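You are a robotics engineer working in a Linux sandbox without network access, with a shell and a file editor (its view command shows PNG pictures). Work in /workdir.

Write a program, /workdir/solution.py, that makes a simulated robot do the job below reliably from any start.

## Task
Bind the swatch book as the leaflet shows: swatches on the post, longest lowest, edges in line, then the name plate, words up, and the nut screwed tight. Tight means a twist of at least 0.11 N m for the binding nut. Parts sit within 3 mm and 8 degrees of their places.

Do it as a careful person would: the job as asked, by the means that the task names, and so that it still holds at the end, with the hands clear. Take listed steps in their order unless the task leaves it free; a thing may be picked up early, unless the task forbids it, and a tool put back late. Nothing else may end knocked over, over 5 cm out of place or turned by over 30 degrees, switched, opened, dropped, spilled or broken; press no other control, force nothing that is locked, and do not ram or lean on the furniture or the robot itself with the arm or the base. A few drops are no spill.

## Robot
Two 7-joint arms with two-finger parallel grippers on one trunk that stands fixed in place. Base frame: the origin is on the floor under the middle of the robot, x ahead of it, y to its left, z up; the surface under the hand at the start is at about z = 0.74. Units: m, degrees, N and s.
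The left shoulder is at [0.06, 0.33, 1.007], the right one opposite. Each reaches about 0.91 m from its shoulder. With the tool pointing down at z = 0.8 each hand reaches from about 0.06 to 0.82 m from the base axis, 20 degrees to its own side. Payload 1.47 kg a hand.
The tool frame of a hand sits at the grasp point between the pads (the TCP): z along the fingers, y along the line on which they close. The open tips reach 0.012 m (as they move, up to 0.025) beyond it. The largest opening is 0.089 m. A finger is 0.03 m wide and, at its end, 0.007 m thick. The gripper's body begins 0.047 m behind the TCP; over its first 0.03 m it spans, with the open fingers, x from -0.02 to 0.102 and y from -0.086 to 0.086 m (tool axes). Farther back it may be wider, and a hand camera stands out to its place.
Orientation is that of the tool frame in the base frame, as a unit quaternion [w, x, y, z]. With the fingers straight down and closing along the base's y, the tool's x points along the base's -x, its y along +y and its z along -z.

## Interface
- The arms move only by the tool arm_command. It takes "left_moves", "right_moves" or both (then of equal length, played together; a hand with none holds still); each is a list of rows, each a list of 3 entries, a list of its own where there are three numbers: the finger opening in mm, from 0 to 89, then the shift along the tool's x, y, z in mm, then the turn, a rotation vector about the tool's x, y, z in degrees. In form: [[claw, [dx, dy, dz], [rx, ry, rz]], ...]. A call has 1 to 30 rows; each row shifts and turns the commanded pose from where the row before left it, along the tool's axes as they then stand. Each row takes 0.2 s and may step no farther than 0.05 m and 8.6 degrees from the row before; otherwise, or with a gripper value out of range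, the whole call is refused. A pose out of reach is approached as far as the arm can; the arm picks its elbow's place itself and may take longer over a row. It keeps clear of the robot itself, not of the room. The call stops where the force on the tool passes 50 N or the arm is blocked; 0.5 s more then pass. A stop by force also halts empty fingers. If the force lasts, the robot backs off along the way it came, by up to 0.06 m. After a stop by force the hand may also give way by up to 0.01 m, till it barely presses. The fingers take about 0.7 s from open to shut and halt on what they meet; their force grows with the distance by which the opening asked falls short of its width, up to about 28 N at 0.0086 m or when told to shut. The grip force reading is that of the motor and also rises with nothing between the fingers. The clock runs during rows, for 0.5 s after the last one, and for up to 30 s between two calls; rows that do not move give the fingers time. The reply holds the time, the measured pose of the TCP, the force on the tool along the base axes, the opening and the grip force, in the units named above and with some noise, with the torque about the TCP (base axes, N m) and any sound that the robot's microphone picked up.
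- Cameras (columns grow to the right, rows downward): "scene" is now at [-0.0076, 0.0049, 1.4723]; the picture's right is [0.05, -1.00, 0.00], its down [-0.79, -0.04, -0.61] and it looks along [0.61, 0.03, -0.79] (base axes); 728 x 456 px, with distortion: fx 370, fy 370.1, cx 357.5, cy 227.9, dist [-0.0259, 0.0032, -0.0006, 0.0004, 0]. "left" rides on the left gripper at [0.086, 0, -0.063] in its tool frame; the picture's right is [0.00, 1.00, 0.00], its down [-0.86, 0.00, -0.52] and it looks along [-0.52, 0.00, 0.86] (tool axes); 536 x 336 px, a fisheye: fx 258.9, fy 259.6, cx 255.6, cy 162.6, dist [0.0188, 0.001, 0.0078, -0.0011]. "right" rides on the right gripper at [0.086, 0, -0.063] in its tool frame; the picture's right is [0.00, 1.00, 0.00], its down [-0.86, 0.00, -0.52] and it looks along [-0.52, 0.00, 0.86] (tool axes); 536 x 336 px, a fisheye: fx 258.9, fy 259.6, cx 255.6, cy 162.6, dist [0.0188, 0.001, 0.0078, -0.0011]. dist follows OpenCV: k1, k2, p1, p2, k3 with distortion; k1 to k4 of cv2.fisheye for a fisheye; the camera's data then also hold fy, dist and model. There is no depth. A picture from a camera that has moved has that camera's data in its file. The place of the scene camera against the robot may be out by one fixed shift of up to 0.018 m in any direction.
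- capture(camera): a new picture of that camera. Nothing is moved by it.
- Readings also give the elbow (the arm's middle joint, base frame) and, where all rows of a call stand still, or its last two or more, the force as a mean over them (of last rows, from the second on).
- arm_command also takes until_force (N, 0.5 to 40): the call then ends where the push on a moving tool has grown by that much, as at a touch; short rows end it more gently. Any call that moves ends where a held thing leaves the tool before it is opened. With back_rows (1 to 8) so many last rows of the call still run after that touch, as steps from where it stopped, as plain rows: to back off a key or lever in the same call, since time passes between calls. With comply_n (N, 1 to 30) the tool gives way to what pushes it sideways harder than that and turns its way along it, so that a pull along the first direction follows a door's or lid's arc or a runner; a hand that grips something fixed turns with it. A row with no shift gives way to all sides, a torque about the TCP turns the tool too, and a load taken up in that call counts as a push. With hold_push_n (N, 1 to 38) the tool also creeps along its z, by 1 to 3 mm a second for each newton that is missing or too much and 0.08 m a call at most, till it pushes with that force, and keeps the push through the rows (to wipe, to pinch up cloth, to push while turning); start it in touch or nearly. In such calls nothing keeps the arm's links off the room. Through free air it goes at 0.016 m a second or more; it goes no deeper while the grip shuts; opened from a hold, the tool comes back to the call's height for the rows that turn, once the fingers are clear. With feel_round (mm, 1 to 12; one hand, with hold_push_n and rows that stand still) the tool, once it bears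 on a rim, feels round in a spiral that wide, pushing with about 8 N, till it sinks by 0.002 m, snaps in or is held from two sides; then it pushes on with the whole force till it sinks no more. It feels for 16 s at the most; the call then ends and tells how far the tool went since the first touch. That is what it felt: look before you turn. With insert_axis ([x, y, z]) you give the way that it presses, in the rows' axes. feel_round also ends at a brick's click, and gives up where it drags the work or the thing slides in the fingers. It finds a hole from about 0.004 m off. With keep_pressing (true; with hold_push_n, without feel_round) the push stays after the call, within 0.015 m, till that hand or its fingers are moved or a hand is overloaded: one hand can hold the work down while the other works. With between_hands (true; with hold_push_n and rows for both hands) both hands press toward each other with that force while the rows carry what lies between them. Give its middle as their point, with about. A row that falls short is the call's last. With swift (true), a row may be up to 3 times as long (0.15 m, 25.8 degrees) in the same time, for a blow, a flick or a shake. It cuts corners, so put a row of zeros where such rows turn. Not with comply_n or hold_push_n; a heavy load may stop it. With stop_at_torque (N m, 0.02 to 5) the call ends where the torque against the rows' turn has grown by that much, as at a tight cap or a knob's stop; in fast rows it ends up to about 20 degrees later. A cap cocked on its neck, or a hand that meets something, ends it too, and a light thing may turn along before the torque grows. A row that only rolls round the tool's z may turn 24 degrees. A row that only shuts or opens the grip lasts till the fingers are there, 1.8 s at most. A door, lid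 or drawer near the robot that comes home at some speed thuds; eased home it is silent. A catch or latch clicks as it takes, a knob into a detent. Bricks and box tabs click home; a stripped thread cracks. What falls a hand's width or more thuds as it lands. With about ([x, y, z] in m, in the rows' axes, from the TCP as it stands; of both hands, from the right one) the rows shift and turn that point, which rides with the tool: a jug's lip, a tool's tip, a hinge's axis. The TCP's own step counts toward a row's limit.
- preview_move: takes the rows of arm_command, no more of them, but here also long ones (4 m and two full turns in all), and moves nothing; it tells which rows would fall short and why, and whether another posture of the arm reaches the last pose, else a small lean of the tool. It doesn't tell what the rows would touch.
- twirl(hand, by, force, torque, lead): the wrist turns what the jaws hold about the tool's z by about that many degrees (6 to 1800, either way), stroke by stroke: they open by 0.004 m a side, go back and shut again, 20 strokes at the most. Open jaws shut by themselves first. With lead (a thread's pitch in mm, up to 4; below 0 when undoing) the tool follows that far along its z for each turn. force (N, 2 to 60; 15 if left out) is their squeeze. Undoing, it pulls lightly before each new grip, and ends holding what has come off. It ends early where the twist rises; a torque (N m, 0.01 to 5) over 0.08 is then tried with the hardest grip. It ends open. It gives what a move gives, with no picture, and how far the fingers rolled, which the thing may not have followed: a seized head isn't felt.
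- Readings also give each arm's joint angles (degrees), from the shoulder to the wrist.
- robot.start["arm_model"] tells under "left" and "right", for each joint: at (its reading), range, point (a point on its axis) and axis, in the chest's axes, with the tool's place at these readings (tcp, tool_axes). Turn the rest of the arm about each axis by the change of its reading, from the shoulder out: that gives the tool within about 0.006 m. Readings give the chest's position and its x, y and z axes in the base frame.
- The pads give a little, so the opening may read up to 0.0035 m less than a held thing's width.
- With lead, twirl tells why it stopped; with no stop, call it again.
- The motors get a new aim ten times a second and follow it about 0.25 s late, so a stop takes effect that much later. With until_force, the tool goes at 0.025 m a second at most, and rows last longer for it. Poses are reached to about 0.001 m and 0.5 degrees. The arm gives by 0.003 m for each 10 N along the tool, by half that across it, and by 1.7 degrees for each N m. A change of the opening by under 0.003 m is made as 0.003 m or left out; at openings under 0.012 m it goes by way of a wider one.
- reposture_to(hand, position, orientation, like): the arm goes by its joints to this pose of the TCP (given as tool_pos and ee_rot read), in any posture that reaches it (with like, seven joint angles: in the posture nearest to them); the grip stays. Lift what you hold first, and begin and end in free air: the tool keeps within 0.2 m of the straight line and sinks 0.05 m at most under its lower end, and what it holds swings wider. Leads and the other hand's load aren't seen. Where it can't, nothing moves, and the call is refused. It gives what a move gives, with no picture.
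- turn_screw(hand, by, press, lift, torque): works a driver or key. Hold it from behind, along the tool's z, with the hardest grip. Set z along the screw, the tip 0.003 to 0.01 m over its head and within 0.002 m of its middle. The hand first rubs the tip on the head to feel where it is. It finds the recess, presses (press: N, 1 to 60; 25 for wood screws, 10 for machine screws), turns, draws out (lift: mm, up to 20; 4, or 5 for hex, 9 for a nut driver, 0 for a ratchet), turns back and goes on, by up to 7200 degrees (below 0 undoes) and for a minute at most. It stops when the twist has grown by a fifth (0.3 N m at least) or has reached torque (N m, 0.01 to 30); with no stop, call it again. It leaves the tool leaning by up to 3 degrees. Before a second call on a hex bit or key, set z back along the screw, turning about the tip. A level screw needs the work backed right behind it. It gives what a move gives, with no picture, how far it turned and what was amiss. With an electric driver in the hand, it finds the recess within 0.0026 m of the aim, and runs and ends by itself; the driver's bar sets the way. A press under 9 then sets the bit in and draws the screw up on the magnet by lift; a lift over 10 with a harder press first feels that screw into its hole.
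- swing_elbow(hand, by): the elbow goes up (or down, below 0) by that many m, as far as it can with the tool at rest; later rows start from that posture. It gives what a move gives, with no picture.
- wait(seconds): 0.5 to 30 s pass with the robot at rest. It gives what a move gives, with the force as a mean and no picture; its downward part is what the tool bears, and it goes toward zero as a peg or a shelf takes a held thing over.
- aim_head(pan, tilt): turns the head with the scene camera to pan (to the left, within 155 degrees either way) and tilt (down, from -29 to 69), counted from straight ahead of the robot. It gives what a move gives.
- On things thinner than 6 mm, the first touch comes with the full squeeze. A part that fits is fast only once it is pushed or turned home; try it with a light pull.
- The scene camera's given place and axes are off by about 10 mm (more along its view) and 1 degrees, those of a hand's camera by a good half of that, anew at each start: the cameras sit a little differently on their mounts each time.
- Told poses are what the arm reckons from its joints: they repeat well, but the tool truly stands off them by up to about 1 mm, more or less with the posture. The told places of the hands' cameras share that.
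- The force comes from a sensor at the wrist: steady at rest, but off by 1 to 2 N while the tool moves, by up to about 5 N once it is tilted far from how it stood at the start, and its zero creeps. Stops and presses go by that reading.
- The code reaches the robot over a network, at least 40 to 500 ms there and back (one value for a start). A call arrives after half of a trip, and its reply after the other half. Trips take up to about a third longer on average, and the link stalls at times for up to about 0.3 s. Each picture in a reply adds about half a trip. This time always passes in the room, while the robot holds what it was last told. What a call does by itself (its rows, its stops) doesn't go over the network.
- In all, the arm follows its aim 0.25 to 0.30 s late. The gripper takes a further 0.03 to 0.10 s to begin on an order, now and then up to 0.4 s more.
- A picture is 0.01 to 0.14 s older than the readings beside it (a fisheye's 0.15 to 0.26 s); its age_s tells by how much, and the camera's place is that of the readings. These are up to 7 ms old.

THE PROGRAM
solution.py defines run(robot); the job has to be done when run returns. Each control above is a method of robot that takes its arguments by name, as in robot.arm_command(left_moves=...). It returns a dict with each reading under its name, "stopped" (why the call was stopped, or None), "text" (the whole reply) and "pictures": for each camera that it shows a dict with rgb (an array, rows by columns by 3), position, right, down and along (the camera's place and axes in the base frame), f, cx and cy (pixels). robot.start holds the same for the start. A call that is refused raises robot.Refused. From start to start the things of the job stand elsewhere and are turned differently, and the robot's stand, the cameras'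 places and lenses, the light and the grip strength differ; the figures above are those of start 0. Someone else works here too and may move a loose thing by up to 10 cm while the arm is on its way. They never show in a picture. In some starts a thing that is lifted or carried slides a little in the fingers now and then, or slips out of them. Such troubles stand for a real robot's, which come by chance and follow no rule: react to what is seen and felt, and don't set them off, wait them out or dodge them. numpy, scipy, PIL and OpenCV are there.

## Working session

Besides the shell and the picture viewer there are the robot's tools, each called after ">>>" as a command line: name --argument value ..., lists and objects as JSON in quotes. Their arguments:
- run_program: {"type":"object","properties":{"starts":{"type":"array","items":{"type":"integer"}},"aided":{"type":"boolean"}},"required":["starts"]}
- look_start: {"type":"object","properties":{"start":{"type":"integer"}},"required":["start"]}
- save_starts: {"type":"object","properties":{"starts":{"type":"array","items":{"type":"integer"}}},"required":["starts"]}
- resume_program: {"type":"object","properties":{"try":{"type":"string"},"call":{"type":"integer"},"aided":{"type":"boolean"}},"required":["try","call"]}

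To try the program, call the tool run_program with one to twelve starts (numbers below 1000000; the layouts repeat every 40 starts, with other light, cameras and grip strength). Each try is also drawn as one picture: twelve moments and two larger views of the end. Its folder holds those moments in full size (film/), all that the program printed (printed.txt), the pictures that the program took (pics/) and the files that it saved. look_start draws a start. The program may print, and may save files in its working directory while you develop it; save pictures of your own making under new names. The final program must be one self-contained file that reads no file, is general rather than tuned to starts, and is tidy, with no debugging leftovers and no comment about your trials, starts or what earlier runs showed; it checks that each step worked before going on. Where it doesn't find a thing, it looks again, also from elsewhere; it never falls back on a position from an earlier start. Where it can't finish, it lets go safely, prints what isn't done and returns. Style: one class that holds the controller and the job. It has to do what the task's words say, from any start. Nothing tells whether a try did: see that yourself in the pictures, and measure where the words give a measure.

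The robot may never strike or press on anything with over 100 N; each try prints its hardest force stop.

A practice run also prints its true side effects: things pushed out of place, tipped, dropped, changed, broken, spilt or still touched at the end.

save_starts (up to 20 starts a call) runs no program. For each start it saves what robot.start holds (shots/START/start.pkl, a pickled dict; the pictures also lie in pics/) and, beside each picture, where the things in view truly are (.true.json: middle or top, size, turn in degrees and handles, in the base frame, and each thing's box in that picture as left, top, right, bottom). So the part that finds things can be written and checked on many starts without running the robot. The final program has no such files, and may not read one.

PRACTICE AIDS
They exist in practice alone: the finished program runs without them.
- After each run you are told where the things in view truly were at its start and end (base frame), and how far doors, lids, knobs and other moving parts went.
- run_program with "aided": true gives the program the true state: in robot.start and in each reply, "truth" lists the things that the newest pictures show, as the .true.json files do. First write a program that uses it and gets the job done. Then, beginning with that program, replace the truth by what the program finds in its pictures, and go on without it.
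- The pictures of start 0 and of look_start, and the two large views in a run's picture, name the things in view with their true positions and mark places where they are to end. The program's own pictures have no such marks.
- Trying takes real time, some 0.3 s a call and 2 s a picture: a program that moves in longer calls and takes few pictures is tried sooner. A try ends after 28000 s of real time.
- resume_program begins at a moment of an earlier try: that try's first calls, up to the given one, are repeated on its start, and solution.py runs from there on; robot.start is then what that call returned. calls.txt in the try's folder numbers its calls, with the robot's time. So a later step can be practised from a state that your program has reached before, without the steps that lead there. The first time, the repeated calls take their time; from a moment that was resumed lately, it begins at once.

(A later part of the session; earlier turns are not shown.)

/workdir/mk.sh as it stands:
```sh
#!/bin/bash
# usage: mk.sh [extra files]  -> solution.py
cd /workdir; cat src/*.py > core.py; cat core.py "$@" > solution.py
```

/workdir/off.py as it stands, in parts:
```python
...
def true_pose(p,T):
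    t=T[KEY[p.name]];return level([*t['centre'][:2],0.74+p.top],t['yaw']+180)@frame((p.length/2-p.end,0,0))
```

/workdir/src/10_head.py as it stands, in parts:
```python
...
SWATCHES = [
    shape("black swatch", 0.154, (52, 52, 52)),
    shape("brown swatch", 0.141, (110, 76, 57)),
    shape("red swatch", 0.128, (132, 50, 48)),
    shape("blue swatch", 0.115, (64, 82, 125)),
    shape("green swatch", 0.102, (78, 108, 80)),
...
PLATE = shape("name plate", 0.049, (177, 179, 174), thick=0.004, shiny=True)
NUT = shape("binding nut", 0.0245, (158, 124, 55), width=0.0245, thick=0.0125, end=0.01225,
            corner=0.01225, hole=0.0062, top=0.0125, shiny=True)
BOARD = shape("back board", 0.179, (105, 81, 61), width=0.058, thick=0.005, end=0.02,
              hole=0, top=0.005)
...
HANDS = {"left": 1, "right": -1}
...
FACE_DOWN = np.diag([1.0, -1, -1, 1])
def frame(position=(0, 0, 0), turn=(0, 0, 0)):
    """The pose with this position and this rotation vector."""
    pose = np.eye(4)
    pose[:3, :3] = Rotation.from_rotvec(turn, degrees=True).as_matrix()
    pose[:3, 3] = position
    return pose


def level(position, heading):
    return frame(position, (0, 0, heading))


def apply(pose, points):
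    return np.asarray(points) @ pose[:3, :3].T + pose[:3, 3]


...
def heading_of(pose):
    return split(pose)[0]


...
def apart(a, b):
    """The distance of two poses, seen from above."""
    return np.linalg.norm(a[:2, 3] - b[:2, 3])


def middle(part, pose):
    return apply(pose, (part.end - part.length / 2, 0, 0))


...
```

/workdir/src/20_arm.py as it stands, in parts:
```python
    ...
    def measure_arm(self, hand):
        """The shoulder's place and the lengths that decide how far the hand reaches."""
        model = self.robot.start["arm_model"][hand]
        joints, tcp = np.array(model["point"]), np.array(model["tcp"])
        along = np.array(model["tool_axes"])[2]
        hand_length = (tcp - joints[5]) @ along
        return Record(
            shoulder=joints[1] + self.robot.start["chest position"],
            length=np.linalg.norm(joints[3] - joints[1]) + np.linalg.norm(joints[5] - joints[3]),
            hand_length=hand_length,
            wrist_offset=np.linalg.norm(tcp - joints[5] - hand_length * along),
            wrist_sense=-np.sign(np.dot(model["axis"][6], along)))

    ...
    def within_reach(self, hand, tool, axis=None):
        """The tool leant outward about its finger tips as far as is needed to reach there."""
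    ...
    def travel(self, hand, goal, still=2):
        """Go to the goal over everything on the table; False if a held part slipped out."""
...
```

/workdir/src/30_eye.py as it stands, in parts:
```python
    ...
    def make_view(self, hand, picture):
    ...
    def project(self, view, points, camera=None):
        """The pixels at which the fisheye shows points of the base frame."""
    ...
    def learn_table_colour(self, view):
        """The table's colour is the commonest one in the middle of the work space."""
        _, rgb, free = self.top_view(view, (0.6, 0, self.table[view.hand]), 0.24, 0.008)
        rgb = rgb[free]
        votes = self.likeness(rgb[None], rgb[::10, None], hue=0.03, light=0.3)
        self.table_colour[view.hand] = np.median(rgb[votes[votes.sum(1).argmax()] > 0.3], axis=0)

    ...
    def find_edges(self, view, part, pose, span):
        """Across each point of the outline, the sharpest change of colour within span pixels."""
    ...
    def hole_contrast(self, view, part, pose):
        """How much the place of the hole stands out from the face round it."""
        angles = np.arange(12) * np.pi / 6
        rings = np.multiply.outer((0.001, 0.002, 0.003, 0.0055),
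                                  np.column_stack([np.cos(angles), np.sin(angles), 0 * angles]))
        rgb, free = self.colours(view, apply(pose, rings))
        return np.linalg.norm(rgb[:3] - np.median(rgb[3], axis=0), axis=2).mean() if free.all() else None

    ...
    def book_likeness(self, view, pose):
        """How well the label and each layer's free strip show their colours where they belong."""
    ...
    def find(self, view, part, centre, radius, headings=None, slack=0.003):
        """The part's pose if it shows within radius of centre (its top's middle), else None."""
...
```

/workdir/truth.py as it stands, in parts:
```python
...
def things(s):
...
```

```bash
cd /workdir; cat src/30_eye.py
```

```text
    # --------------------------------------------------------------- cameras

    def told_mount(self, hand):
        """The camera's pose in the tool frame, as the robot tells it."""
        picture = self.state["pictures"][hand]
        camera = frame(picture["position"])
        axes = np.column_stack([picture[axis] for axis in ("right", "down", "along")])
        camera[:3, :3] = Rotation.from_matrix(axes).as_matrix()
        return np.linalg.inv(self.tool(hand)) @ camera

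    def look(self, hand):
        """A picture of the hand's camera, with a mask of what the hand itself leaves free."""
        return self.make_view(hand, self.robot.capture(camera=hand)["pictures"][hand])

    def make_view(self, hand, picture):
        view = Record(hand=hand, lens=picture, tool=self.tool(hand),
                      rgb=picture["rgb"].astype(np.float32))
        view.free = np.zeros(view.rgb.shape[:2], np.float32)
        view.free[2:-12, 2:-2] = 1
        rows, columns = np.indices(view.free.shape)
        view.free[np.hypot(columns - picture["cx"], rows - picture["cy"]) > 1.08 * picture["f"]] = 0
        half, tip = self.opening(hand) / 2, tip_reach(self.opening(hand))
        for side in (1, -1):
            for thick, front, back in ((0.009, -0.001, 0.014), (0.015, 0.012, 0.04), (0.05, 0.036, 0.07)):
                self.hide(view, apply(view.tool, [(x, side * y, tip - z) for x in (-0.017, 0, 0.017)
                                                  for y in (half - 0.001, half + thick)
                                                  for z in (front, back)]))
        return view

    def hide(self, view, points):
        """Take what these points span out of the view's mask."""
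        hull = cv2.convexHull(np.round(self.project(view, points)).astype(np.int32))
        cv2.fillConvexPoly(view.free, hull, 0)

    def camera(self, view):
        return view.tool @ self.mount[view.hand]

    def project(self, view, points, camera=None):
        """The pixels at which the fisheye shows points of the base frame."""
        camera = self.camera(view) if camera is None else camera
        local, lens = (points - camera[:3, 3]) @ camera[:3, :3], view.lens
        radius = np.maximum(np.hypot(local[..., 0], local[..., 1]), 1e-9)
        angle = np.arctan2(radius, local[..., 2])
        scale = angle * np.polyval([*lens["dist"][3::-1], 1], np.minimum(angle, 1.4) ** 2) / radius
        return local[..., :2] * scale[..., None] * (lens["f"], lens["fy"]) + (lens["cx"], lens["cy"])

    @staticmethod
    def sample(image, pixels):
        grid = pixels.astype(np.float32).reshape(len(pixels), -1, 2)
        values = cv2.remap(image, grid[..., 0], grid[..., 1], cv2.INTER_LINEAR)
        return values.reshape(pixels.shape[:-1] + image.shape[2:])

    def colours(self, view, points):
        """The colours seen at these points, and which of them are in free view."""
        pixels = self.project(view, points)
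        return self.sample(view.rgb, pixels), self.sample(view.free, pixels) > 0.99

    def top_view(self, view, centre, radius, cell):
        """A square of the level plane through centre: rows along x, columns along y."""
        steps = np.arange(-round(radius / cell), round(radius / cell) + 1) * cell
        points = np.stack(np.meshgrid(steps, steps, [0], indexing="ij"), -1)[:, :, 0] + centre
        return (points, *self.colours(view, points))

    @staticmethod
    def tint(rgb):
        """Two hues and the brightness, on a scale on which light and shade only add."""
        red, green, blue = np.moveaxis(np.log(rgb + 12), -1, 0)
        return np.stack([red - green, blue - green, (red + green + blue) / 3], -1)

    def likeness(self, rgb, colour, hue=0.11, light=0.45):
        """From 0 to 1: how well colours agree with a given one."""
        difference = (self.tint(rgb) - self.tint(colour)) / (hue, hue, light)
        return np.exp(-0.5 * (difference ** 2).sum(-1))

    def part_likeness(self, rgb, part):
        return self.likeness(rgb, part.colour, *((0.16, 0.8) if part.shiny else ()))

    def table_likeness(self, rgb, hand):
        return self.likeness(rgb, self.table_colour[hand], hue=0.07, light=0.6)

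    def learn_table_colour(self, view):
        """The table's colour is the commonest one in the middle of the work space."""
        _, rgb, free = self.top_view(view, (0.6, 0, self.table[view.hand]), 0.24, 0.008)
        rgb = rgb[free]
        votes = self.likeness(rgb[None], rgb[::10, None], hue=0.03, light=0.3)
        self.table_colour[view.hand] = np.median(rgb[votes[votes.sum(1).argmax()] > 0.3], axis=0)

    # -------------------------------------------------------------- outlines

    @staticmethod
    def outline(part):
        """Points on a part's top edges, their normals, and which edge each is on (4: the hole)."""
        x, y = part.length / 2 - part.corner, part.width / 2 - part.corner
        rim = []
        for edge, (a, b) in enumerate((((x, -y), (x, y)), ((x, y), (-x, y)),
                                       ((-x, y), (-x, -y)), ((-x, -y), (x, -y)))):
            count = int(np.hypot(a[0] - b[0], a[1] - b[1]) / 0.0025)
            rim += [(np.add(a, np.subtract(b, a) * (i + 0.5) / count), 90 * edge, edge)
                    for i in range(count)]
            arc = 2 if count else 8
            rim += [(np.array(b), 90 * (edge + (i + 0.5) / arc), (edge + 2 * i // arc) % 4)
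                    for i in range(arc)]
        centres, angles, edges = (np.array(column) for column in zip(*rim))
        normals = np.column_stack([np.cos(np.radians(angles)), np.sin(np.radians(angles)), 0 * angles])
        points = np.column_stack([centres + (part.end - part.length / 2, 0), 0 * angles])
        points += part.corner * normals
        if part.hole:
            angles = np.arange(20) * np.pi / 10
            ring = np.column_stack([np.cos(angles), np.sin(angles), 0 * angles])
            points, normals = np.vstack([points, ring * part.hole / 2]), np.vstack([normals, -ring])
            edges = np.append(edges, [4] * 20)
        return points, normals, edges

    def find_edges(self, view, part, pose, span):
        """Across each point of the outline, the sharpest change of colour within span pixels."""
        points, normals, edges = self.outline(part)
        eye = apply(np.linalg.inv(pose), self.camera(view)[:3, 3])
        wall = np.outer(((eye - points) * normals).sum(1) > 0, (0, 0, part.thick))

        def pixels(of):
            return self.project(view, apply(pose, of))

        along = pixels(points + 1e-4 * np.cross((0, 0, 1), normals)) - pixels(points)
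        along /= np.linalg.norm(along, axis=1, keepdims=True)
        across = along[:, ::-1] * (1, -1)
        wall_width = abs(((pixels(points - wall) - pixels(points)) * across).sum(1))
        if part.colour.max() < 60:      # a dark part's side wall cannot be told from its face
            points = points - wall
        expected = pixels(points)
        offsets = np.arange(-span - 1.5, span + 1.6, 0.5)
        grid = (expected[:, None, None] + offsets[:, None, None] * across[:, None, None]
                + np.array([-1, 0, 1])[:, None] * along[:, None, None])
        profile = self.sample(view.rgb, grid).mean(2)
        change = np.linalg.norm(profile[:, 3:] - profile[:, :-3], axis=2)
        before, peak, after = change[:, :-2], change[:, 1:-1], change[:, 2:]
        offsets = offsets[1:-4] + 0.75
        merit = peak * (peak >= before) * (peak >= after) * np.exp(-(offsets / span) ** 2)
        best = np.arange(len(points)), merit.argmax(1)
        bend = np.minimum(before[best] - 2 * peak[best] + after[best], -1e-3)
        offset = offsets[best[1]] + 0.25 * np.clip((before[best] - after[best]) / bend, -1, 1)
        seen = self.sample(view.free, grid[:, [0, len(offsets) // 2, -1], 1]).min(1) > 0.99
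        sharp = (merit[best] > 0) * np.clip(peak[best] / 8 - 0.75, 0, 1)
        return Record(points=points, edges=edges, across=across, seen=seen, sharp=sharp,
                      pixels=expected + offset[:, None] * across, offset=offset, wall=wall_width,
                      weight=seen * sharp / (1 + (wall_width / 2) ** 2))

    def fit(self, view, part, pose, height=0.0, tilt=0.0, spans=(7, 5, 3, 2, 2)):
        """Fit a part's outline to the picture; its height and tilt may be off by about so much.

        Returns the pose and the share of the visible outline that lies on an edge.
        """
        turns = 10.0 if part.corner < part.width / 2 else 0
        leeway = np.array([0.01, 0.01, height, tilt, tilt, turns]) + 1e-9
        change = np.zeros(6)

        def changed(by):
            return pose @ frame(*np.split(by * leeway, 2))

        for span in spans:
            found = self.find_edges(view, part, changed(change), span)

            def errors(by):
                pixels = self.project(view, apply(changed(by), found.points))
                return ((pixels - found.pixels) * found.across).sum(1)

            for _ in range(4):
                error = errors(change)
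                slopes = np.column_stack([(errors(change + step) - error) / 1e-3 for step in 1e-3 * np.eye(6)])
                weight = found.weight / (1 + (4 * error / span) ** 2)
                change -= np.linalg.solve(slopes.T @ (weight[:, None] * slopes) + np.eye(6),
                                          slopes.T @ (weight * error) + change)
        return changed(change), self.support(view, part, changed(change))

    def support(self, view, part, pose):
        """From 0 to 1: how well the picture shows the part's outline there, on all its sides."""
        found = self.find_edges(view, part, pose, 2)
        hits = found.sharp * (abs(found.offset) < 1 + found.wall / 2)
        sides = [hits[found.seen & (found.edges == edge)] for edge in range(4)]
        return np.mean([side.sum() / max(len(side), 3) for side in sides])

    def face_likeness(self, view, part, pose):
        """How well the top face has the part's colour."""
        points, normals, edges = self.outline(part)
        rgb, free = self.colours(view, apply(pose, (points - 0.004 * normals)[edges < 4]))
        return self.part_likeness(rgb[free], part).mean() if free.any() else 0

    def hole_contrast(self, view, part, pose):
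        """How much the place of the hole stands out from the face round it."""
        angles = np.arange(12) * np.pi / 6
        rings = np.multiply.outer((0.001, 0.002, 0.003, 0.0055),
                                  np.column_stack([np.cos(angles), np.sin(angles), 0 * angles]))
        rgb, free = self.colours(view, apply(pose, rings))
        return np.linalg.norm(rgb[:3] - np.median(rgb[3], axis=0), axis=2).mean() if free.all() else None

    def layer_height(self, count):
        """Of the top of so many layers over the board's face."""
        return sum(part.thick for part in LAYERS[:count])

    def book_likeness(self, view, pose):
        """How well the label and each layer's free strip show their colours where they belong."""
        strips = [(LABEL.at, 0, LABEL.colour)]
        strips += [(part.end - part.length + 0.004, self.layer_height(i + 1), part.colour)
                   for i, part in enumerate(LAYERS[:self.stacked])]
        scores = []
        for x, z, colour in strips:
            rgb, free = self.colours(view, apply(pose, [(x, y, z) for y in np.linspace(-0.02, 0.02, 9)]))
            scores.append(np.mean(self.likeness(rgb, colour, hue=0.14, light=0.6) * free))
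        return np.array(scores)

    def turn_hole_first(self, view, part, pose):
        """Of the poses with the same outline, the one that has the hole (or the post) right."""
        if part is NUT:
            return pose
        centre = frame((part.end - part.length / 2, 0, 0))
        step = 90 if abs(part.length - part.width) < 0.005 else 180
        poses = [pose @ centre @ level((0, 0, 0), turn) @ np.linalg.inv(centre)
                 for turn in range(0, 360, step)]
        if part is BOARD:
            return max(poses, key=lambda option: self.book_likeness(view, option).sum())
        return max(poses, key=lambda option: self.hole_contrast(view, part, option) or 8)

    def candidates(self, view, part, centre, radius, headings):
        """Level poses round centre at which a top view looks like the part, best first."""
        cell = 0.001 if part is NUT else 0.002
        points, rgb, free = self.top_view(view, centre, radius + 0.6 * part.length, cell)
        rgb = cv2.GaussianBlur(rgb, (0, 0), 0.6)
        table = self.table_likeness(rgb, view.hand)
        inside = free * (1 - table if part is BOARD else self.part_likeness(rgb, part))
        slopes = [slope * free[..., None] for slope in np.gradient(self.tint(rgb) * (1.5, 1.5, 1), axis=(0, 1))]
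        length, width, size = round(part.length / cell), round(part.width / cell), len(rgb)

        def mean(image, rows, columns, down=0, right=0):
            return np.roll(cv2.blur(image, (columns, rows)), (-down, -right), (0, 1))

        found = []
        for heading in headings:
            cos, sin = np.cos(np.radians(heading)), np.sin(np.radians(heading))
            ends = (np.linalg.norm(cos * slopes[0] + sin * slopes[1], axis=2)
                    - np.linalg.norm(cos * slopes[1] - sin * slopes[0], axis=2)) / 0.05
            maps = np.dstack([np.clip(ends, 0, 1), np.clip(-ends, 0, 1), inside, table]).astype(np.float32)
            warp = cv2.getRotationMatrix2D((size // 2, size // 2), -float(heading), 1)
            ends, sides, face, around = cv2.split(cv2.warpAffine(maps, warp, (size, size)))
            ends, sides = cv2.dilate(ends, np.ones((3, 1))), cv2.dilate(sides, np.ones((1, 3)))
            score = sum(mean(ends, 1, width * 2 // 3, sign * length // 2, 0)
                        + mean(sides, length * 2 // 3, 1, 0, sign * width // 2) for sign in (1, -1)) / 4
            score *= mean(face, *((length - 4, width - 4) if part is not NUT else (17, 17)))
            if part is BOARD or part is NUT:
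                score *= 0.25 + sum(mean(around, 3, width, sign * (length // 2 + 6), 0)
                                    + mean(around, length, 3, 0, sign * (width // 2 + 6))
                                    for sign in (1, -1)) * 0.75 / 4
            for _ in range(2):
                _, best, _, (column, row) = cv2.minMaxLoc(score)
                cv2.circle(score, (column, row), width // 2, 0, -1)
                offset = (row - size // 2) * cell + part.length / 2 - part.end, (column - size // 2) * cell, 0
                found.append((best, level(centre, heading) @ frame(offset)))
        found.sort(key=lambda item: -item[0])
        distinct = []
        for score, pose in found:
            if score > 0.1 and all(np.linalg.norm(middle(part, pose) - middle(part, other)) > 0.01
                                   for _, other in distinct):
                distinct.append((score, pose))
        return distinct[:3]

    def find(self, view, part, centre, radius, headings=None, slack=0.003):
        """The part's pose if it shows within radius of centre (its top's middle), else None."""
        if headings is None:
            headings = [0] if part is NUT else range(0, 180, 4)
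        best, best_score = None, 0
        for score, pose in self.candidates(view, part, centre, radius, headings):
            pose = self.turn_hole_first(view, part, pose)
            pose, support = self.fit(view, part, pose, height=slack, spans=(4, 3, 2, 2))
            if support > 0.55 and score * support > max(best_score, 0.15):
                best, best_score = self.turn_hole_first(view, part, pose), score * support
        return best
```

```bash
cd /workdir; cat off.py; echo ------; cat truth.py; echo ------; cat mont.py; echo ------; cat t_find.py; echo -----; cat base.py; echo -----; cat ba2.py
```

```text
import pickle,numpy as np,importlib,sys
from types import SimpleNamespace as NS
from core import *
from truth import things
np.set_printoptions(precision=2,suppress=True,linewidth=200)
KEY={p.name:('s%d'%round(p.length*1000) if 'swatch' in p.name else p.name) for p in LAYERS+[NUT,BOARD]}
def fake(d): return SwatchBookBinder(NS(start=d))
def true_pose(p,T):
    t=T[KEY[p.name]];return level([*t['centre'][:2],0.74+p.top],t['yaw']+180)@frame((p.length/2-p.end,0,0))
------
import json, numpy as np
def things(s):
    out={}
    for c in ('scene','left','right'):
        for x in json.load(open(f'/workdir/shots/{s}/pics/000_{c}.true.json'))['things']:
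            if 'size' not in x: continue
            k=x['name']
            if k=='leather swatch': k='s%d'%round(x['size'][0]*1000)
            if k=='swatch rest': k='restL' if x['centre'][1]>0 else 'restR'
            out[k]=x
    return out
------
import sys,cv2,numpy as np
def mont(files,out,cols=2,scale=1.5):
    ims=[cv2.imread(f) if isinstance(f,str) else f for f in files]
    ims=[cv2.resize(i,None,fx=scale,fy=scale,interpolation=cv2.INTER_CUBIC) for i in ims]
    h=max(i.shape[0] for i in ims);w=max(i.shape[1] for i in ims)
    rows=(len(ims)+cols-1)//cols
    M=np.zeros((rows*h,cols*w,3),np.uint8)
    for k,i in enumerate(ims):
        M[k//cols*h:k//cols*h+i.shape[0],k%cols*w:k%cols*w+i.shape[1]]=i
    cv2.imwrite(out,M)
if __name__=='__main__':
    mont(sys.argv[4:],sys.argv[1],int(sys.argv[2]),float(sys.argv[3]))
------
from off import *
import time,collections
S=collections.defaultdict(list)
for s in range(int(sys.argv[1]),40,int(sys.argv[2])):
    d=pickle.load(open(f'shots/{s}/start.pkl','rb'));T=things(s);b=fake(d);t0=time.time()
    for h in HANDS:
        v=b.make_view(h,d['pictures'][h]);b.learn_table_colour(v)
        for p in LAYERS+[NUT,BOARD]:
            tp=true_pose(p,T);vis=b.colours(v,apply(tp,b.outline(p)[0]))[1].mean();dist=np.linalg.norm(tp[:3,3]-b.camera(v)[:3,3])
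            f=b.find(v,p,(0.58,0.1*HANDS[h],0.74+p.top),0.33,slack=0.01)
            if f is None: r='none'
            elif np.linalg.norm(middle(p,f)[:2]-middle(p,tp)[:2])>.035: r='WRONG'
            elif p is not NUT and abs(wrap(heading_of(f)-heading_of(tp)))>10: r='flip'
            else: r='ok'
            S[p.name,vis>.97 and dist<.45].append(r)
            if r=='WRONG' or (r!='ok' and vis>.97 and dist<.45): print(s,h,p.name,r,'vis %.2f dist %.2f'%(vis,dist),None if f is None else f[:3,3],flush=True)
print(time.time()-t0)
for k in sorted(S):print(k,dict(collections.Counter(S[k])))
-----
import numpy as np, cv2, pickle, time
from scipy.spatial.transform import Rotation as Rot
def down(yaw_deg):
    "tool pointing down, tool x (camera side) at this heading"
    a=np.radians(yaw_deg); x=np.array([np.cos(a),np.sin(a),0.]); z=np.array([0,0,-1.])
    return np.column_stack([x,np.cross(z,x),z])
class B:
    def __init__(s,robot):
        s.r=robot; s.last=robot.start; s.claw={'left':89,'right':89}; s.n=0; s.log=[]
    def pose(s,h):
        q=s.last[h+'_ee_rot']; return np.array(s.last[h+'_tool_pos'],float),Rot.from_quat([q[1],q[2],q[3],q[0]]).as_matrix()
    def rows(s,h,p,R,claw,step=0.04,rstep=8,frm=None):
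        p0,R0=frm or s.pose(h); rv=Rot.from_matrix(R0.T@R).as_rotvec()
        n=int(max(1,np.ceil(np.linalg.norm(p-p0)/step),np.ceil(np.degrees(np.linalg.norm(rv))/rstep)))
        out=[];Rc=R0
        for i in range(n):
            out.append([float(claw),[float(v) for v in Rc.T@(p-p0)/n*1000],[float(v) for v in np.degrees(rv)/n]])
            Rc=Rc@Rot.from_rotvec(rv/n).as_matrix()
        return out
    def cmd(s,h,rows,**k):
        s.last=s.r.arm_command(**{h+'_moves':rows},**k); s.show(h); return s.last
    def show(s,h):
        l=s.last; print(f"t={l['time']} {h} p={l[h+'_tool_pos']} q={l[h+'_ee_rot']} F={l[h+'_contact_force']} T={l[h+'_torque']} w={l[h+'_gripper_width']} gf={l[h+'_gripper_force']} j={l[h+'_joint angles']} stop={l['stopped']} pics={list(l.get('pictures',{}))}")
    def go(s,h,p,R,claw=None,step=0.04,rstep=8,**k):
        if claw is not None: s.claw[h]=claw
        rows=s.rows(h,np.array(p,float),R,s.claw[h],step,rstep)
        for i in range(0,len(rows),30): s.cmd(h,rows[i:i+30],**k)
        return s.last
    def grip(s,h,claw,n=1):
        s.claw[h]=claw; return s.cmd(h,[[claw,[0,0,0],[0,0,0]]]*n)
    def cap(s,cam,tag=''):
        r=s.r.capture(camera=cam); s.last={**s.last,**r}
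        s.log.append((tag,cam,{k:v for k,v in s.last.items()})); pickle.dump(s.log,open('log.pkl','wb')); return r
    def truth(s,name):
        return [t for t in s.r.start['truth'] if t['name']==name]
-----
from eng import *
from truth import things
from mont import mont
np.set_printoptions(precision=2,suppress=True,linewidth=200)
LEN={'right':[154,128,89,63],'left':[141,115,102,76]}
ims=[]
for s in (0,9,15,24):
  L=pickle.load(open(f'runs/006_start{s}/log.pkl','rb'));T=things(s)
  for h in ('right','left'):
    V=[mkview(d,h,'cam') for tag,cam,d in L if cam==h and tag=='cal']
    parts=[]
    for l in LEN[h]:
        t=T['s%d'%l];a=np.radians(t['yaw']+180);u=np.array([np.cos(a),np.sin(a)]);c=np.array(t['centre'][:2])+u*(l/2000-.016)
        parts.append([*c,a])
    # extras: dW, dfront, dback, dhole, dthick, dcorner + per-view pose
    x=np.r_[np.zeros(6),np.ravel(parts),np.zeros(6),np.zeros(3*len(V))];x0=x.copy()
    shapes=[outline(l/1000,.05,.016,.006,.0075,0.002) for l in LEN[h]]
    for i,v in enumerate(V): v.i=i
    def C(x,v,k): return np.linalg.inv(frame(x[24+3*v.i:27+3*v.i])@v.tool@v.M@twist(x[:6]))@flat(x[6+3*k],x[7+3*k],.76,x[8+3*k])
    def grow(x,k):
        P,N,K=shapes[k];g=np.array([x[19],x[20],x[18]/2,x[18]/2,-x[21]/2,x[23]])[K];return N*g[:,None]
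    for it,reach in enumerate((14,10,6,4,3,2,2,2)):
        E=[]
        for v in (V if it>1 else V[:5]):
            for k,(P,N,K) in enumerate(shapes):
                e=edges(v,C(x,v,k),P+grow(x,k),N,.0032+x[22],reach); e.ok&=(e.uv[:,1]<190)|(abs(e.uv[:,0]-256)<75)
                if it<3: e.ok&=K!=4
                E.append((v,k,e,K))
        def res(x): return np.concatenate([((project(v,ap(C(x,v,k),(shapes[k][0]+grow(x,k)-np.outer(e.wall,[0,0,.0032+x[22]]))[e.ok]))-e.uv[e.ok])*e.n[e.ok]).sum(1) for v,k,e,K in E]+[(x[6:18]-x0[6:18])*300,np.tile(x[18:24]*(1e3 if it<4 else 50),100 if it<4 else 1),np.tile(x[24:]*300,30)])
        r=least_squares(res,x,loss='cauchy',f_scale=max(reach/6,.4),x_scale=.001,max_nfev=15);x=r.x
    print(s,h,'corr',x[:3]*1000,np.degrees(x[3:6]),'med',np.median(abs(r.fun[:-700])).round(3),'dW,dfront,dback,dhole,dthick,dcorner',x[18:24]*1000,'views',x[24:].reshape(-1,3).std(0)*1000)
    if s in(0,15):
        v=V[-1];im=cv2.resize(v.img[:260,60:470,::-1].astype(np.uint8),None,fx=2,fy=2,interpolation=cv2.INTER_CUBIC)
        for vv,k,e,K in E:
            if vv is v:
                for p,o,ok in zip(e.uv,e.off,e.ok):
                    if ok: cv2.circle(im,(int((p[0]-60)*2+1),int(p[1]*2+1)),1,(0,255,0) if abs(o)<.5 else (0,0,255),-1)
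        ims.append(im)
mont(ims,'v/a.png',2,1)
```

View /workdir/start0/pics/000_scene.png

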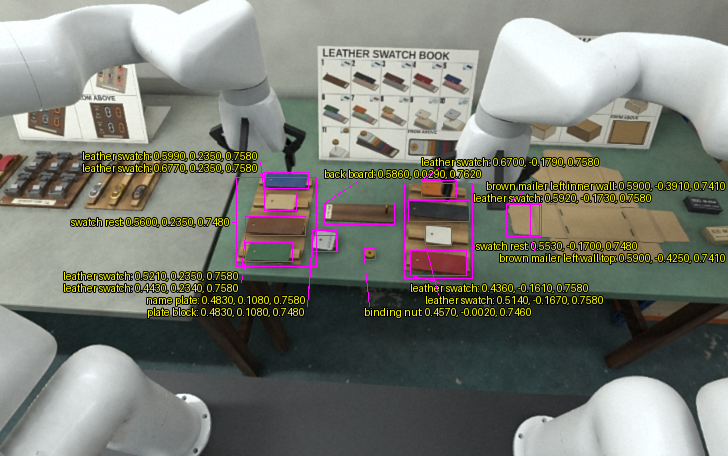

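```bash
cd /workdir; python3 mont.py v/a.png 2 1.5 shots/0/pics/000_left.png shots/0/pics/000_right.png; ls runs/006_start0 runs/006_start0/pics | head -60; cat p3.py; python3 - <<'E'
import json
t=json.load(open('shots/0/pics/000_scene.true.json'))
print(t.keys())
for x in t['things']: print(x)
E
```

```text
runs/006_start0:
calls.txt
film
film.png
log.pkl
pics
printed.txt
solution.py

runs/006_start0/pics:
000_left.json
000_left.png
000_right.json
000_right.png
000_scene.json
000_scene.png
006_right.json
006_right.png
010_right.json
010_right.png
014_right.json
014_right.png
017_right.json
017_right.png
021_right.json
021_right.png
025_right.json
025_right.png
029_right.json
029_right.png
032_right.json
032_right.png
036_right.json
036_right.png
043_left.json
043_left.png
047_left.json
047_left.png
051_left.json
051_left.png
054_left.json
054_left.png
058_left.json
058_left.png
061_left.json
061_left.png
066_left.json
066_left.png
069_left.json
069_left.png
073_left.json
073_left.png
077_scene.json
077_scene.png
def run(robot):
    b=B(robot); b.show=lambda h:None
    T=robot.start['truth']
    def turn(h,p,a0,a1,claw=None):
        n=int(max(1,np.ceil(abs(a1-a0)/90))); p0=b.pose(h)[0]
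        for i in range(1,n+1): b.go(h,p0+(np.array(p)-p0)*i/n,down(a0+(a1-a0)*i/n),claw=claw)
        b.grip(h,b.claw[h],2)
        p1,R=b.pose(h); print(h,a1,np.round((p1-p)*1000,1),b.last[h+'_joint angles'],b.last['stopped'])
    for h,sg in (('right',-1),('left',1)):
        o='left' if h=='right' else 'right'
        if h=='right': turn(o,[0.35,0.42,1.0],180,180)
        rest=[t for t in T if t['name']=='swatch rest' and t['centre'][1]*sg>0][0]
        c=np.array(rest['centre']); c[0]-=0.03
        a=180; j7=b.last[h+'_joint angles'][6]
        seq=[(180,0.98,.02),(135,0.9,.04),(90,0.86,.04),(45,0.9,.04),(0,0.86,.04),(90,0.81,.03)] if h=='right' else [(180,0.98,.02),(270,0.86,.04),(360,0.86,.04),(405,0.9,.04),(450,0.86,.04),(450,0.81,.03)]
        if j7>0: seq=[(x-360 if x>200 else x,y,z) for x,y,z in seq]; seq=[seq[0]]+seq[:0:-1]
        for a1,z,back in seq:
            p=np.array([c[0],c[1],z])-back*down(a1)[:,0]
            turn(h,p,a,a1); a=a1; b.cap(h,'cal')
        bd=[t for t in T if t['name']=='back board'][0]
        p=np.array([min(bd['centre'][0],0.62),bd['centre'][1]-0.03,0.86]); turn(h,p,a,a); b.cap(h,'board')
        pl=[t for t in T if t['name']=='name plate'][0]
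        p=np.array([pl['centre'][0],pl['centre'][1]-0.06,0.82]); turn(h,p,a,a); b.cap(h,'plate')
        turn(h,[0.5,0,0.95],a,a); b.cap(h,'mid')
        turn(h,[0.35,0.42*sg,1.0],a,a)
    b.cap('scene')
dict_keys(['time_s', 'things'])
{'name': 'back board', 'centre': [0.586, 0.029, 0.762], 'size': [0.179, 0.058, 0.044], 'yaw': 91.0, 'tilt': 0, 'foot_top_z': [0.74, 0.784], 'box': [324, 203, 394, 224]}
{'name': 'leather swatch', 'centre': [0.592, -0.173, 0.758], 'size': [0.154, 0.05, 0.003], 'yaw': -94.0, 'tilt': 0, 'foot_top_z': [0.757, 0.76], 'box': [408, 200, 469, 221]}
{'name': 'leather swatch', 'centre': [0.521, 0.235, 0.758], 'size': [0.141, 0.05, 0.003], 'yaw': -90.0, 'tilt': 0, 'foot_top_z': [0.757, 0.76], 'box': [245, 216, 305, 235]}
{'name': 'leather swatch', 'centre': [0.436, -0.161, 0.758], 'size': [0.128, 0.05, 0.003], 'yaw': -94.0, 'tilt': 0, 'foot_top_z': [0.757, 0.76], 'box': [410, 250, 466, 275]}
{'name': 'leather swatch', 'centre': [0.677, 0.235, 0.758], 'size': [0.115, 0.05, 0.003], 'yaw': -90.0, 'tilt': 0, 'foot_top_z': [0.757, 0.76], 'box': [264, 172, 308, 188]}
{'name': 'leather swatch', 'centre': [0.443, 0.234, 0.758], 'size': [0.102, 0.05, 0.003], 'yaw': -90.0, 'tilt': 0, 'foot_top_z': [0.757, 0.76], 'box': [245, 242, 292, 261]}
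{'name': 'leather swatch', 'centre': [0.67, -0.179, 0.758], 'size': [0.089, 0.05, 0.003], 'yaw': -94.0, 'tilt': 0, 'foot_top_z': [0.757, 0.76], 'box': [421, 180, 456, 197]}
{'name': 'leather swatch', 'centre': [0.599, 0.235, 0.758], 'size': [0.076, 0.05, 0.003], 'yaw': -90.0, 'tilt': 0, 'foot_top_z': [0.757, 0.76], 'box': [264, 193, 296, 210]}
{'name': 'leather swatch', 'centre': [0.514, -0.167, 0.758], 'size': [0.063, 0.05, 0.003], 'yaw': -94.0, 'tilt': 0, 'foot_top_z': [0.757, 0.76], 'box': [425, 225, 451, 245]}
{'name': 'name plate', 'centre': [0.483, 0.108, 0.758], 'size': [0.049, 0.05, 0.004], 'yaw': -96.0, 'tilt': 0, 'foot_top_z': [0.756, 0.76], 'box': [312, 230, 336, 251]}
{'name': 'binding nut', 'centre': [0.457, -0.002, 0.746], 'size': [0.025, 0.025, 0.013], 'yaw': 173.0, 'tilt': 0, 'foot_top_z': [0.74, 0.753], 'box': [364, 248, 375, 259]}
{'name': 'swatch rest', 'centre': [0.56, 0.235, 0.748], 'size': [0.155, 0.28, 0.017], 'yaw': -90.0, 'tilt': 0, 'foot_top_z': [0.74, 0.757], 'box': [236, 177, 316, 266]}
{'name': 'plate block', 'centre': [0.483, 0.108, 0.748], 'size': [0.06, 0.026, 0.016], 'yaw': -96.0, 'tilt': 0, 'foot_top_z': [0.74, 0.756], 'box': [311, 235, 337, 251]}
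{'name': 'swatch rest', 'centre': [0.553, -0.17, 0.748], 'size': [0.155, 0.28, 0.017], 'yaw': -94.0, 'tilt': 0, 'foot_top_z': [0.74, 0.757], 'box': [404, 183, 472, 278]}
{'name': 'brown mailer left inner wall', 'centre': [0.59, -0.391, 0.741], 'handles': [[0.59, -0.368, 0.741]], 'moves': 'turns', 'axis': [1.0, 0.0, 0.0], 'pivot': [0.59, -0.422, 0.741], 'now': 0.0, 'shut_open': [90.0, 0.0], 'box': [506, 204, 539, 236]}
{'name': 'brown mailer left wall top', 'centre': [0.59, -0.425, 0.741], 'moves': 'turns', 'axis': [1.0, 0.0, 0.0], 'pivot': [0.59, -0.429, 0.741], 'now': 0.0, 'shut_open': [90.0, 0.0], 'box': [530, 204, 541, 236]}
```

```bash
cd /workdir; export OMP_NUM_THREADS=1 OPENBLAS_NUM_THREADS=1; python3 - <<'E'
from off import *
for s in range(40):
    T=things(s);bp=true_pose(BOARD,T);n=true_pose(NUT,T);pl=true_pose(PLATE,T)
    sh=[np.array([.06,.33]),np.array([.06,-.33])]
    d=lambda p:[np.linalg.norm(p[:2]-q) for q in sh]
    g=[min(d(apply(bp,(-x,0,0)))) for x in (0.025,0.07,0.12)]
    print(s,'post',bp[:2,3].round(3),'hd %4d'%heading_of(bp),'reach',np.round(d(bp[:3,3]),2),'grip',np.round(g,2),'nut',n[:2,3],'%.2f'%min(d(n[:3,3])),'plate %.2f'%min(d(pl[:3,3])),'rests',T['restL']['centre'][:2],T['restR']['centre'][:2])
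E
```

```text
0 post [ 0.59 -0.04] hd  -89 reach [0.64 0.6 ] grip [0.61 0.61 0.58] nut [ 0.46 -0.  ] 0.51 plate 0.47 rests [0.56, 0.235] [0.553, -0.17]
1 post [ 0.7 -0. ] hd   74 reach [0.72 0.72] grip [0.71 0.68 0.65] nut [ 0.59 -0.12] 0.57 plate 0.56 rests [0.62, 0.153] [0.614, -0.277]
2 post [0.62 0.17] hd   96 reach [0.59 0.75] grip [0.6  0.62 0.64] nut [0.73 0.07] 0.71 plate 0.46 rests [0.626, 0.292] [0.601, -0.137]
3 post [0.77 0.09] hd  -10 reach [0.75 0.83] grip [0.73 0.68 0.63] nut [0.48 0.14] 0.46 plate 0.53 rests [0.612, 0.294] [0.658, -0.1]
4 post [ 0.61 -0.01] hd   24 reach [0.65 0.64] grip [0.61 0.57 0.52] nut [0.57 0.09] 0.56 plate 0.45 rests [0.482, 0.212] [0.508, -0.262]
5 post [0.74 0.1 ] hd   48 reach [0.72 0.81] grip [0.71 0.69 0.68] nut [ 0.55 -0.07] 0.56 plate 0.53 rests [0.66, 0.256] [0.672, -0.21]
6 post [0.49 0.  ] hd -161 reach [0.54 0.54] grip [0.55 0.58 0.61] nut [0.72 0.15] 0.68 plate 0.50 rests [0.628, 0.319] [0.573, -0.135]
7 post [0.69 0.01] hd  111 reach [0.71 0.72] grip [0.72 0.72 0.72] nut [ 0.54 -0.  ] 0.58 plate 0.51 rests [0.562, 0.153] [0.6, -0.291]
8 post [0.69 0.07] hd   96 reach [0.68 0.75] grip [0.7  0.72 0.71] nut [0.47 0.2 ] 0.43 plate 0.56 rests [0.665, 0.263] [0.631, -0.209]
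9 post [0.59 0.11] hd -173 reach [0.57 0.69] grip [0.59 0.63 0.68] nut [0.43 0.2 ] 0.39 plate 0.47 rests [0.608, 0.311] [0.593, -0.092]
10 post [0.64 0.01] hd  102 reach [0.67 0.67] grip [0.67 0.66 0.65] nut [0.53 0.01] 0.57 plate 0.51 rests [0.632, 0.15] [0.672, -0.293]
11 post [0.67 0.02] hd   49 reach [0.68 0.7 ] grip [0.68 0.64 0.59] nut [ 0.5  -0.06] 0.51 plate 0.47 rests [0.553, 0.189] [0.514, -0.225]
12 post [ 0.6  -0.03] hd  136 reach [0.65 0.62] grip [0.63 0.64 0.66] nut [ 0.42 -0.26] 0.36 plate 0.50 rests [0.619, 0.157] [0.604, -0.278]
13 post [0.59 0.08] hd  159 reach [0.59 0.67] grip [0.61 0.66 0.71] nut [0.42 0.01] 0.49 plate 0.55 rests [0.58, 0.242] [0.626, -0.19]
14 post [ 0.68 -0.02] hd   29 reach [0.71 0.69] grip [0.67 0.62 0.57] nut [ 0.41 -0.16] 0.38 plate 0.49 rests [0.542, 0.177] [0.549, -0.297]
15 post [ 0.7 -0.1] hd  -51 reach [0.77 0.68] grip [0.67 0.66 0.65] nut [0.41 0.15] 0.39 plate 0.50 rests [0.598, 0.143] [0.617, -0.29]
16 post [ 0.74 -0.01] hd   38 reach [0.76 0.75] grip [0.73 0.69 0.64] nut [ 0.41 -0.27] 0.36 plate 0.52 rests [0.583, 0.131] [0.623, -0.3]
17 post [ 0.54 -0.13] hd -158 reach [0.66 0.52] grip [0.55 0.59 0.64] nut [ 0.47 -0.12] 0.46 plate 0.51 rests [0.546, 0.129] [0.563, -0.266]
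18 post [0.7  0.16] hd   82 reach [0.66 0.8 ] grip [0.66 0.67 0.68] nut [0.6 0.2] 0.56 plate 0.51 rests [0.608, 0.314] [0.603, -0.128]
19 post [0.64 0.06] hd   89 reach [0.64 0.7 ] grip [0.65 0.66 0.64] nut [0.73 0.05] 0.73 plate 0.53 rests [0.616, 0.184] [0.593, -0.253]
20 post [0.58 0.11] hd   80 reach [0.57 0.68] grip [0.58 0.59 0.59] nut [0.41 0.04] 0.45 plate 0.49 rests [0.579, 0.247] [0.569, -0.154]
21 post [0.54 0.09] hd  169 reach [0.53 0.64] grip [0.56 0.6  0.65] nut [ 0.54 -0.01] 0.58 plate 0.48 rests [0.559, 0.236] [0.567, -0.196]
22 post [ 0.64 -0.03] hd   92 reach [0.69 0.66] grip [0.65 0.63 0.62] nut [0.75 0.01] 0.76 plate 0.60 rests [0.581, 0.141] [0.623, -0.299]
23 post [ 0.5  -0.16] hd  180 reach [0.66 0.47] grip [0.49 0.53 0.58] nut [ 0.42 -0.07] 0.45 plate 0.60 rests [0.618, 0.094] [0.598, -0.326]
24 post [0.48 0.04] hd  162 reach [0.51 0.56] grip [0.54 0.58 0.63] nut [0.64 0.1 ] 0.63 plate 0.43 rests [0.465, 0.267] [0.483, -0.162]
25 post [ 0.66 -0.04] hd   86 reach [0.7  0.67] grip [0.66 0.64 0.62] nut [ 0.72 -0.1 ] 0.70 plate 0.53 rests [0.603, 0.094] [0.656, -0.351]
26 post [0.59 0.17] hd  102 reach [0.56 0.73] grip [0.57 0.59 0.62] nut [0.45 0.13] 0.44 plate 0.53 rests [0.595, 0.312] [0.59, -0.14]
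27 post [ 0.6  -0.05] hd -166 reach [0.66 0.61] grip [0.64 0.68 0.73] nut [ 0.53 -0.05] 0.55 plate 0.51 rests [0.624, 0.135] [0.577, -0.221]
28 post [ 0.54 -0.04] hd -166 reach [0.6  0.56] grip [0.58 0.62 0.67] nut [0.38 0.09] 0.40 plate 0.50 rests [0.576, 0.202] [0.531, -0.259]
29 post [ 0.56 -0.17] hd  -73 reach [0.71 0.53] grip [0.53 0.53 0.54] nut [ 0.42 -0.14] 0.41 plate 0.48 rests [0.529, 0.121] [0.466, -0.329]
30 post [ 0.73 -0.12] hd -114 reach [0.81 0.7 ] grip [0.72 0.75 0.79] nut [0.58 0.01] 0.61 plate 0.64 rests [0.614, 0.15] [0.631, -0.292]Traceback (most recent call last):
  File "<stdin>", line 7, in <module>
KeyError: 'restL'
```

```bash
cd /workdir; cat > src/40_survey.py <<'E'

    # ---------------------------------------------------------------- survey

    def look_at(self, hand, point, heading, height):
        """A picture of a point, from so high over the table and with the camera at this heading."""
        camera = self.mount[hand][:3, 3]
        ahead = camera[0] - (height - camera[2]) * np.tan(np.radians(15))
        pose = level((*point[:2], self.table[hand] + height), heading) @ frame((-ahead, 0, 0))
        self.travel(hand, self.within_reach(hand, pose @ FACE_DOWN), still=3)
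        return self.look(hand)

    def laid_out(self, hand, part, point):
        """The middle of a part's top if it is laid out at this point."""
        return np.array([*point[:2], self.table[hand] + part.top])

    def calibrate(self, hand, views, places):
        """Adjust the camera's mount till all views agree on where the swatches lie."""
        parts = [part for part in SWATCHES if part.name in places]
        told, sightings = self.mount[hand], []
        for view in views:
            for index, part in enumerate(parts):
                place = places[part.name]
                pose = self.find(view, part, middle(part, place), 0.04,
                                 heading_of(place) + np.arange(-8, 9, 4), slack=0.01)
                if pose is not None:
                    pose = min(self.turned_over(part, pose), key=lambda option: apart(option, place))
                    sightings.append((view, index, self.find_edges(view, part, pose, 2)))
        if len({id(view) for view, _, _ in sightings}) < 4:
            return False

        def unpack(values):
            return (told @ frame(values[:3] / 1000, values[3:6] / 5),
                    [places[part.name] @ level((x / 1000, y / 1000, 0), turn)
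                     for part, (x, y, turn) in zip(parts, values[6:].reshape(-1, 3))])

        def errors(values):
            mount, poses = unpack(values)
            return np.concatenate([values / 20] + [
                np.sqrt(found.weight) * (found.edges < 4) * (found.across * (self.project(
                    view, apply(poses[index], found.points), view.tool @ mount) - found.pixels)).sum(1)
                for view, index, found in sightings])

        values = np.zeros(6 + 3 * len(parts))
        for scale in (3, 0.7, 0.4):
            result = least_squares(errors, values, loss="cauchy", f_scale=scale, max_nfev=20)
            values = result.x
            self.mount[hand], poses = unpack(values)
            if scale < 1:
                sightings = [(view, index, self.find_edges(view, parts[index], poses[index], 2))
                             for view in views for index in range(len(parts))]
        self.places.update({part.name: pose for part, pose in zip(parts, poses)})
        self.note("calibrated", hand, len(parts), np.round(values[:6], 1), np.median(abs(result.fun[result.fun != 0])))
        return np.median(abs(result.fun[result.fun != 0])) < 0.4

    def survey(self, hand):
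        """Calibrate the hand's camera on the swatches on its side; returns the views taken."""
        side = HANDS[hand]
        for x, y in ((0.55, 0.22), (0.62, 0.15), (0.5, 0.3)):
            centre = np.array([x, side * y])
            views = [self.look_at(hand, centre, -90 * side, 0.3)]
            self.learn_table_colour(views[0])
            places = {}
            for part in SWATCHES:
                pose = self.find(views[0], part, self.laid_out(hand, part, centre), 0.24, slack=0.01)
                if pose is not None and middle(part, pose)[1] * side > 0:
                    pose[2, 3] = self.table[hand] + part.top
                    places[part.name] = pose
            if len(places) < 2:
                continue
            centre = np.median([middle(part, places[part.name]) for part in SWATCHES
                                if part.name in places], axis=0)
            views += [self.look_at(hand, centre, heading * side, height)
                      for heading, height in ((-70, 0.16), (0, 0.24), (90, 0.16), (60, 0.28))]
            if self.calibrate(hand, views, places):
                return views
        raise RuntimeError(f"the {hand} camera could not be calibrated on the swatches")
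E
python3 - <<'E'
import re
p='/workdir/src/30_eye.py';s=open(p).read()
old=s[s.index('    def turn_hole_first'):s.index('    def candidates')]
new='''    @staticmethod
    def turned_over(part, pose):
        """The poses that give the same outline as this one."""
        centre = frame((part.end - part.length / 2, 0, 0))
        step = 90 if abs(part.length - part.width) < 0.005 else 180
        return [pose @ centre @ level((0, 0, 0), turn) @ np.linalg.inv(centre)
                for turn in range(0, 360, step)]

    def turn_hole_first(self, view, part, pose):
        """Of the poses with the same outline, the one that has the hole (or the post) right."""
        poses = self.turned_over(part, pose)
        if part is BOARD:
            return max(poses, key=lambda option: self.book_likeness(view, option).sum())
        return max(poses, key=lambda option: self.hole_contrast(view, part, option) or 8)

'''
open(p,'w').write(s.replace(old,new))
E
cat > dev.py <<'E'


import pickle, time
np.set_printoptions(precision=2, suppress=True, linewidth=200)
class Dev(SwatchBookBinder):
    def __init__(s, robot):
        s.log = open('dev.txt', 'w'); s.shots = []; s.truth = robot.start.get('truth')
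        s.t0 = time.time()
        super().__init__(robot)
    def note(s, *a):
        print('%.0f' % s.state['time'], *[np.round(x, 4) if isinstance(x, float) else x for x in a], file=s.log, flush=True)
    def look(s, hand):
        r = s.robot.capture(camera=hand); s.truth = r.get('truth')
        v = s.make_view(hand, r['pictures'][hand])
        import traceback
        tag = '/'.join(f.name for f in traceback.extract_stack()[-4:-1])
        s.shots.append(dict(hand=hand, tag=tag, pic=r['pictures'][hand], state={k: x for k, x in s.state.items() if k not in ('pictures', 'truth', 'text', 'arm_model')}, truth=s.truth,
                            mount=s.mount[hand].copy(), table=s.table[hand], stacked=s.stacked, places=dict(s.places), held=s.held[hand], colour=dict(s.table_colour)))
        s.note('look', len(s.shots) - 1, hand, tag, 'j', np.round(s.state[hand + '_joint angles']).astype(int))
        return v
    def reposture(s, hand, goal):
        s.note('REPOSTURE', hand, goal[:3, 3], s.state[hand + '_joint angles']); super().reposture(hand, goal)
    def send(s, hand, rows, **k):
        r = super().send(hand, rows, **k)
        if not r: s.note('stop', hand, s.state['stopped'], 'F', s.state[hand + '_contact_force'], 'p', s.state[hand + '_tool_pos'])
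        return r
    def dump(s):
        st = {k: x for k, x in s.robot.start.items()}
        pickle.dump(dict(shots=s.shots, start=st, me={k: x for k, x in s.__dict__.items() if k not in ('robot', 'log', 'shots', 'state')}), open('dev.pkl', 'wb'))
        s.note('end real', time.time() - s.t0, 'cpu', time.process_time())
E
cat > r1.py <<'E'
def run(robot):
    b = Dev(robot)
    try:
        for hand in HANDS:
            b.survey(hand)
            b.look_at(hand, (0.56, 0), -90 * HANDS[hand], 0.3)
    finally:
        b.dump()
E
./mk.sh dev.py r1.py; python3 -c "import solution"
```

```text
(no output)
```

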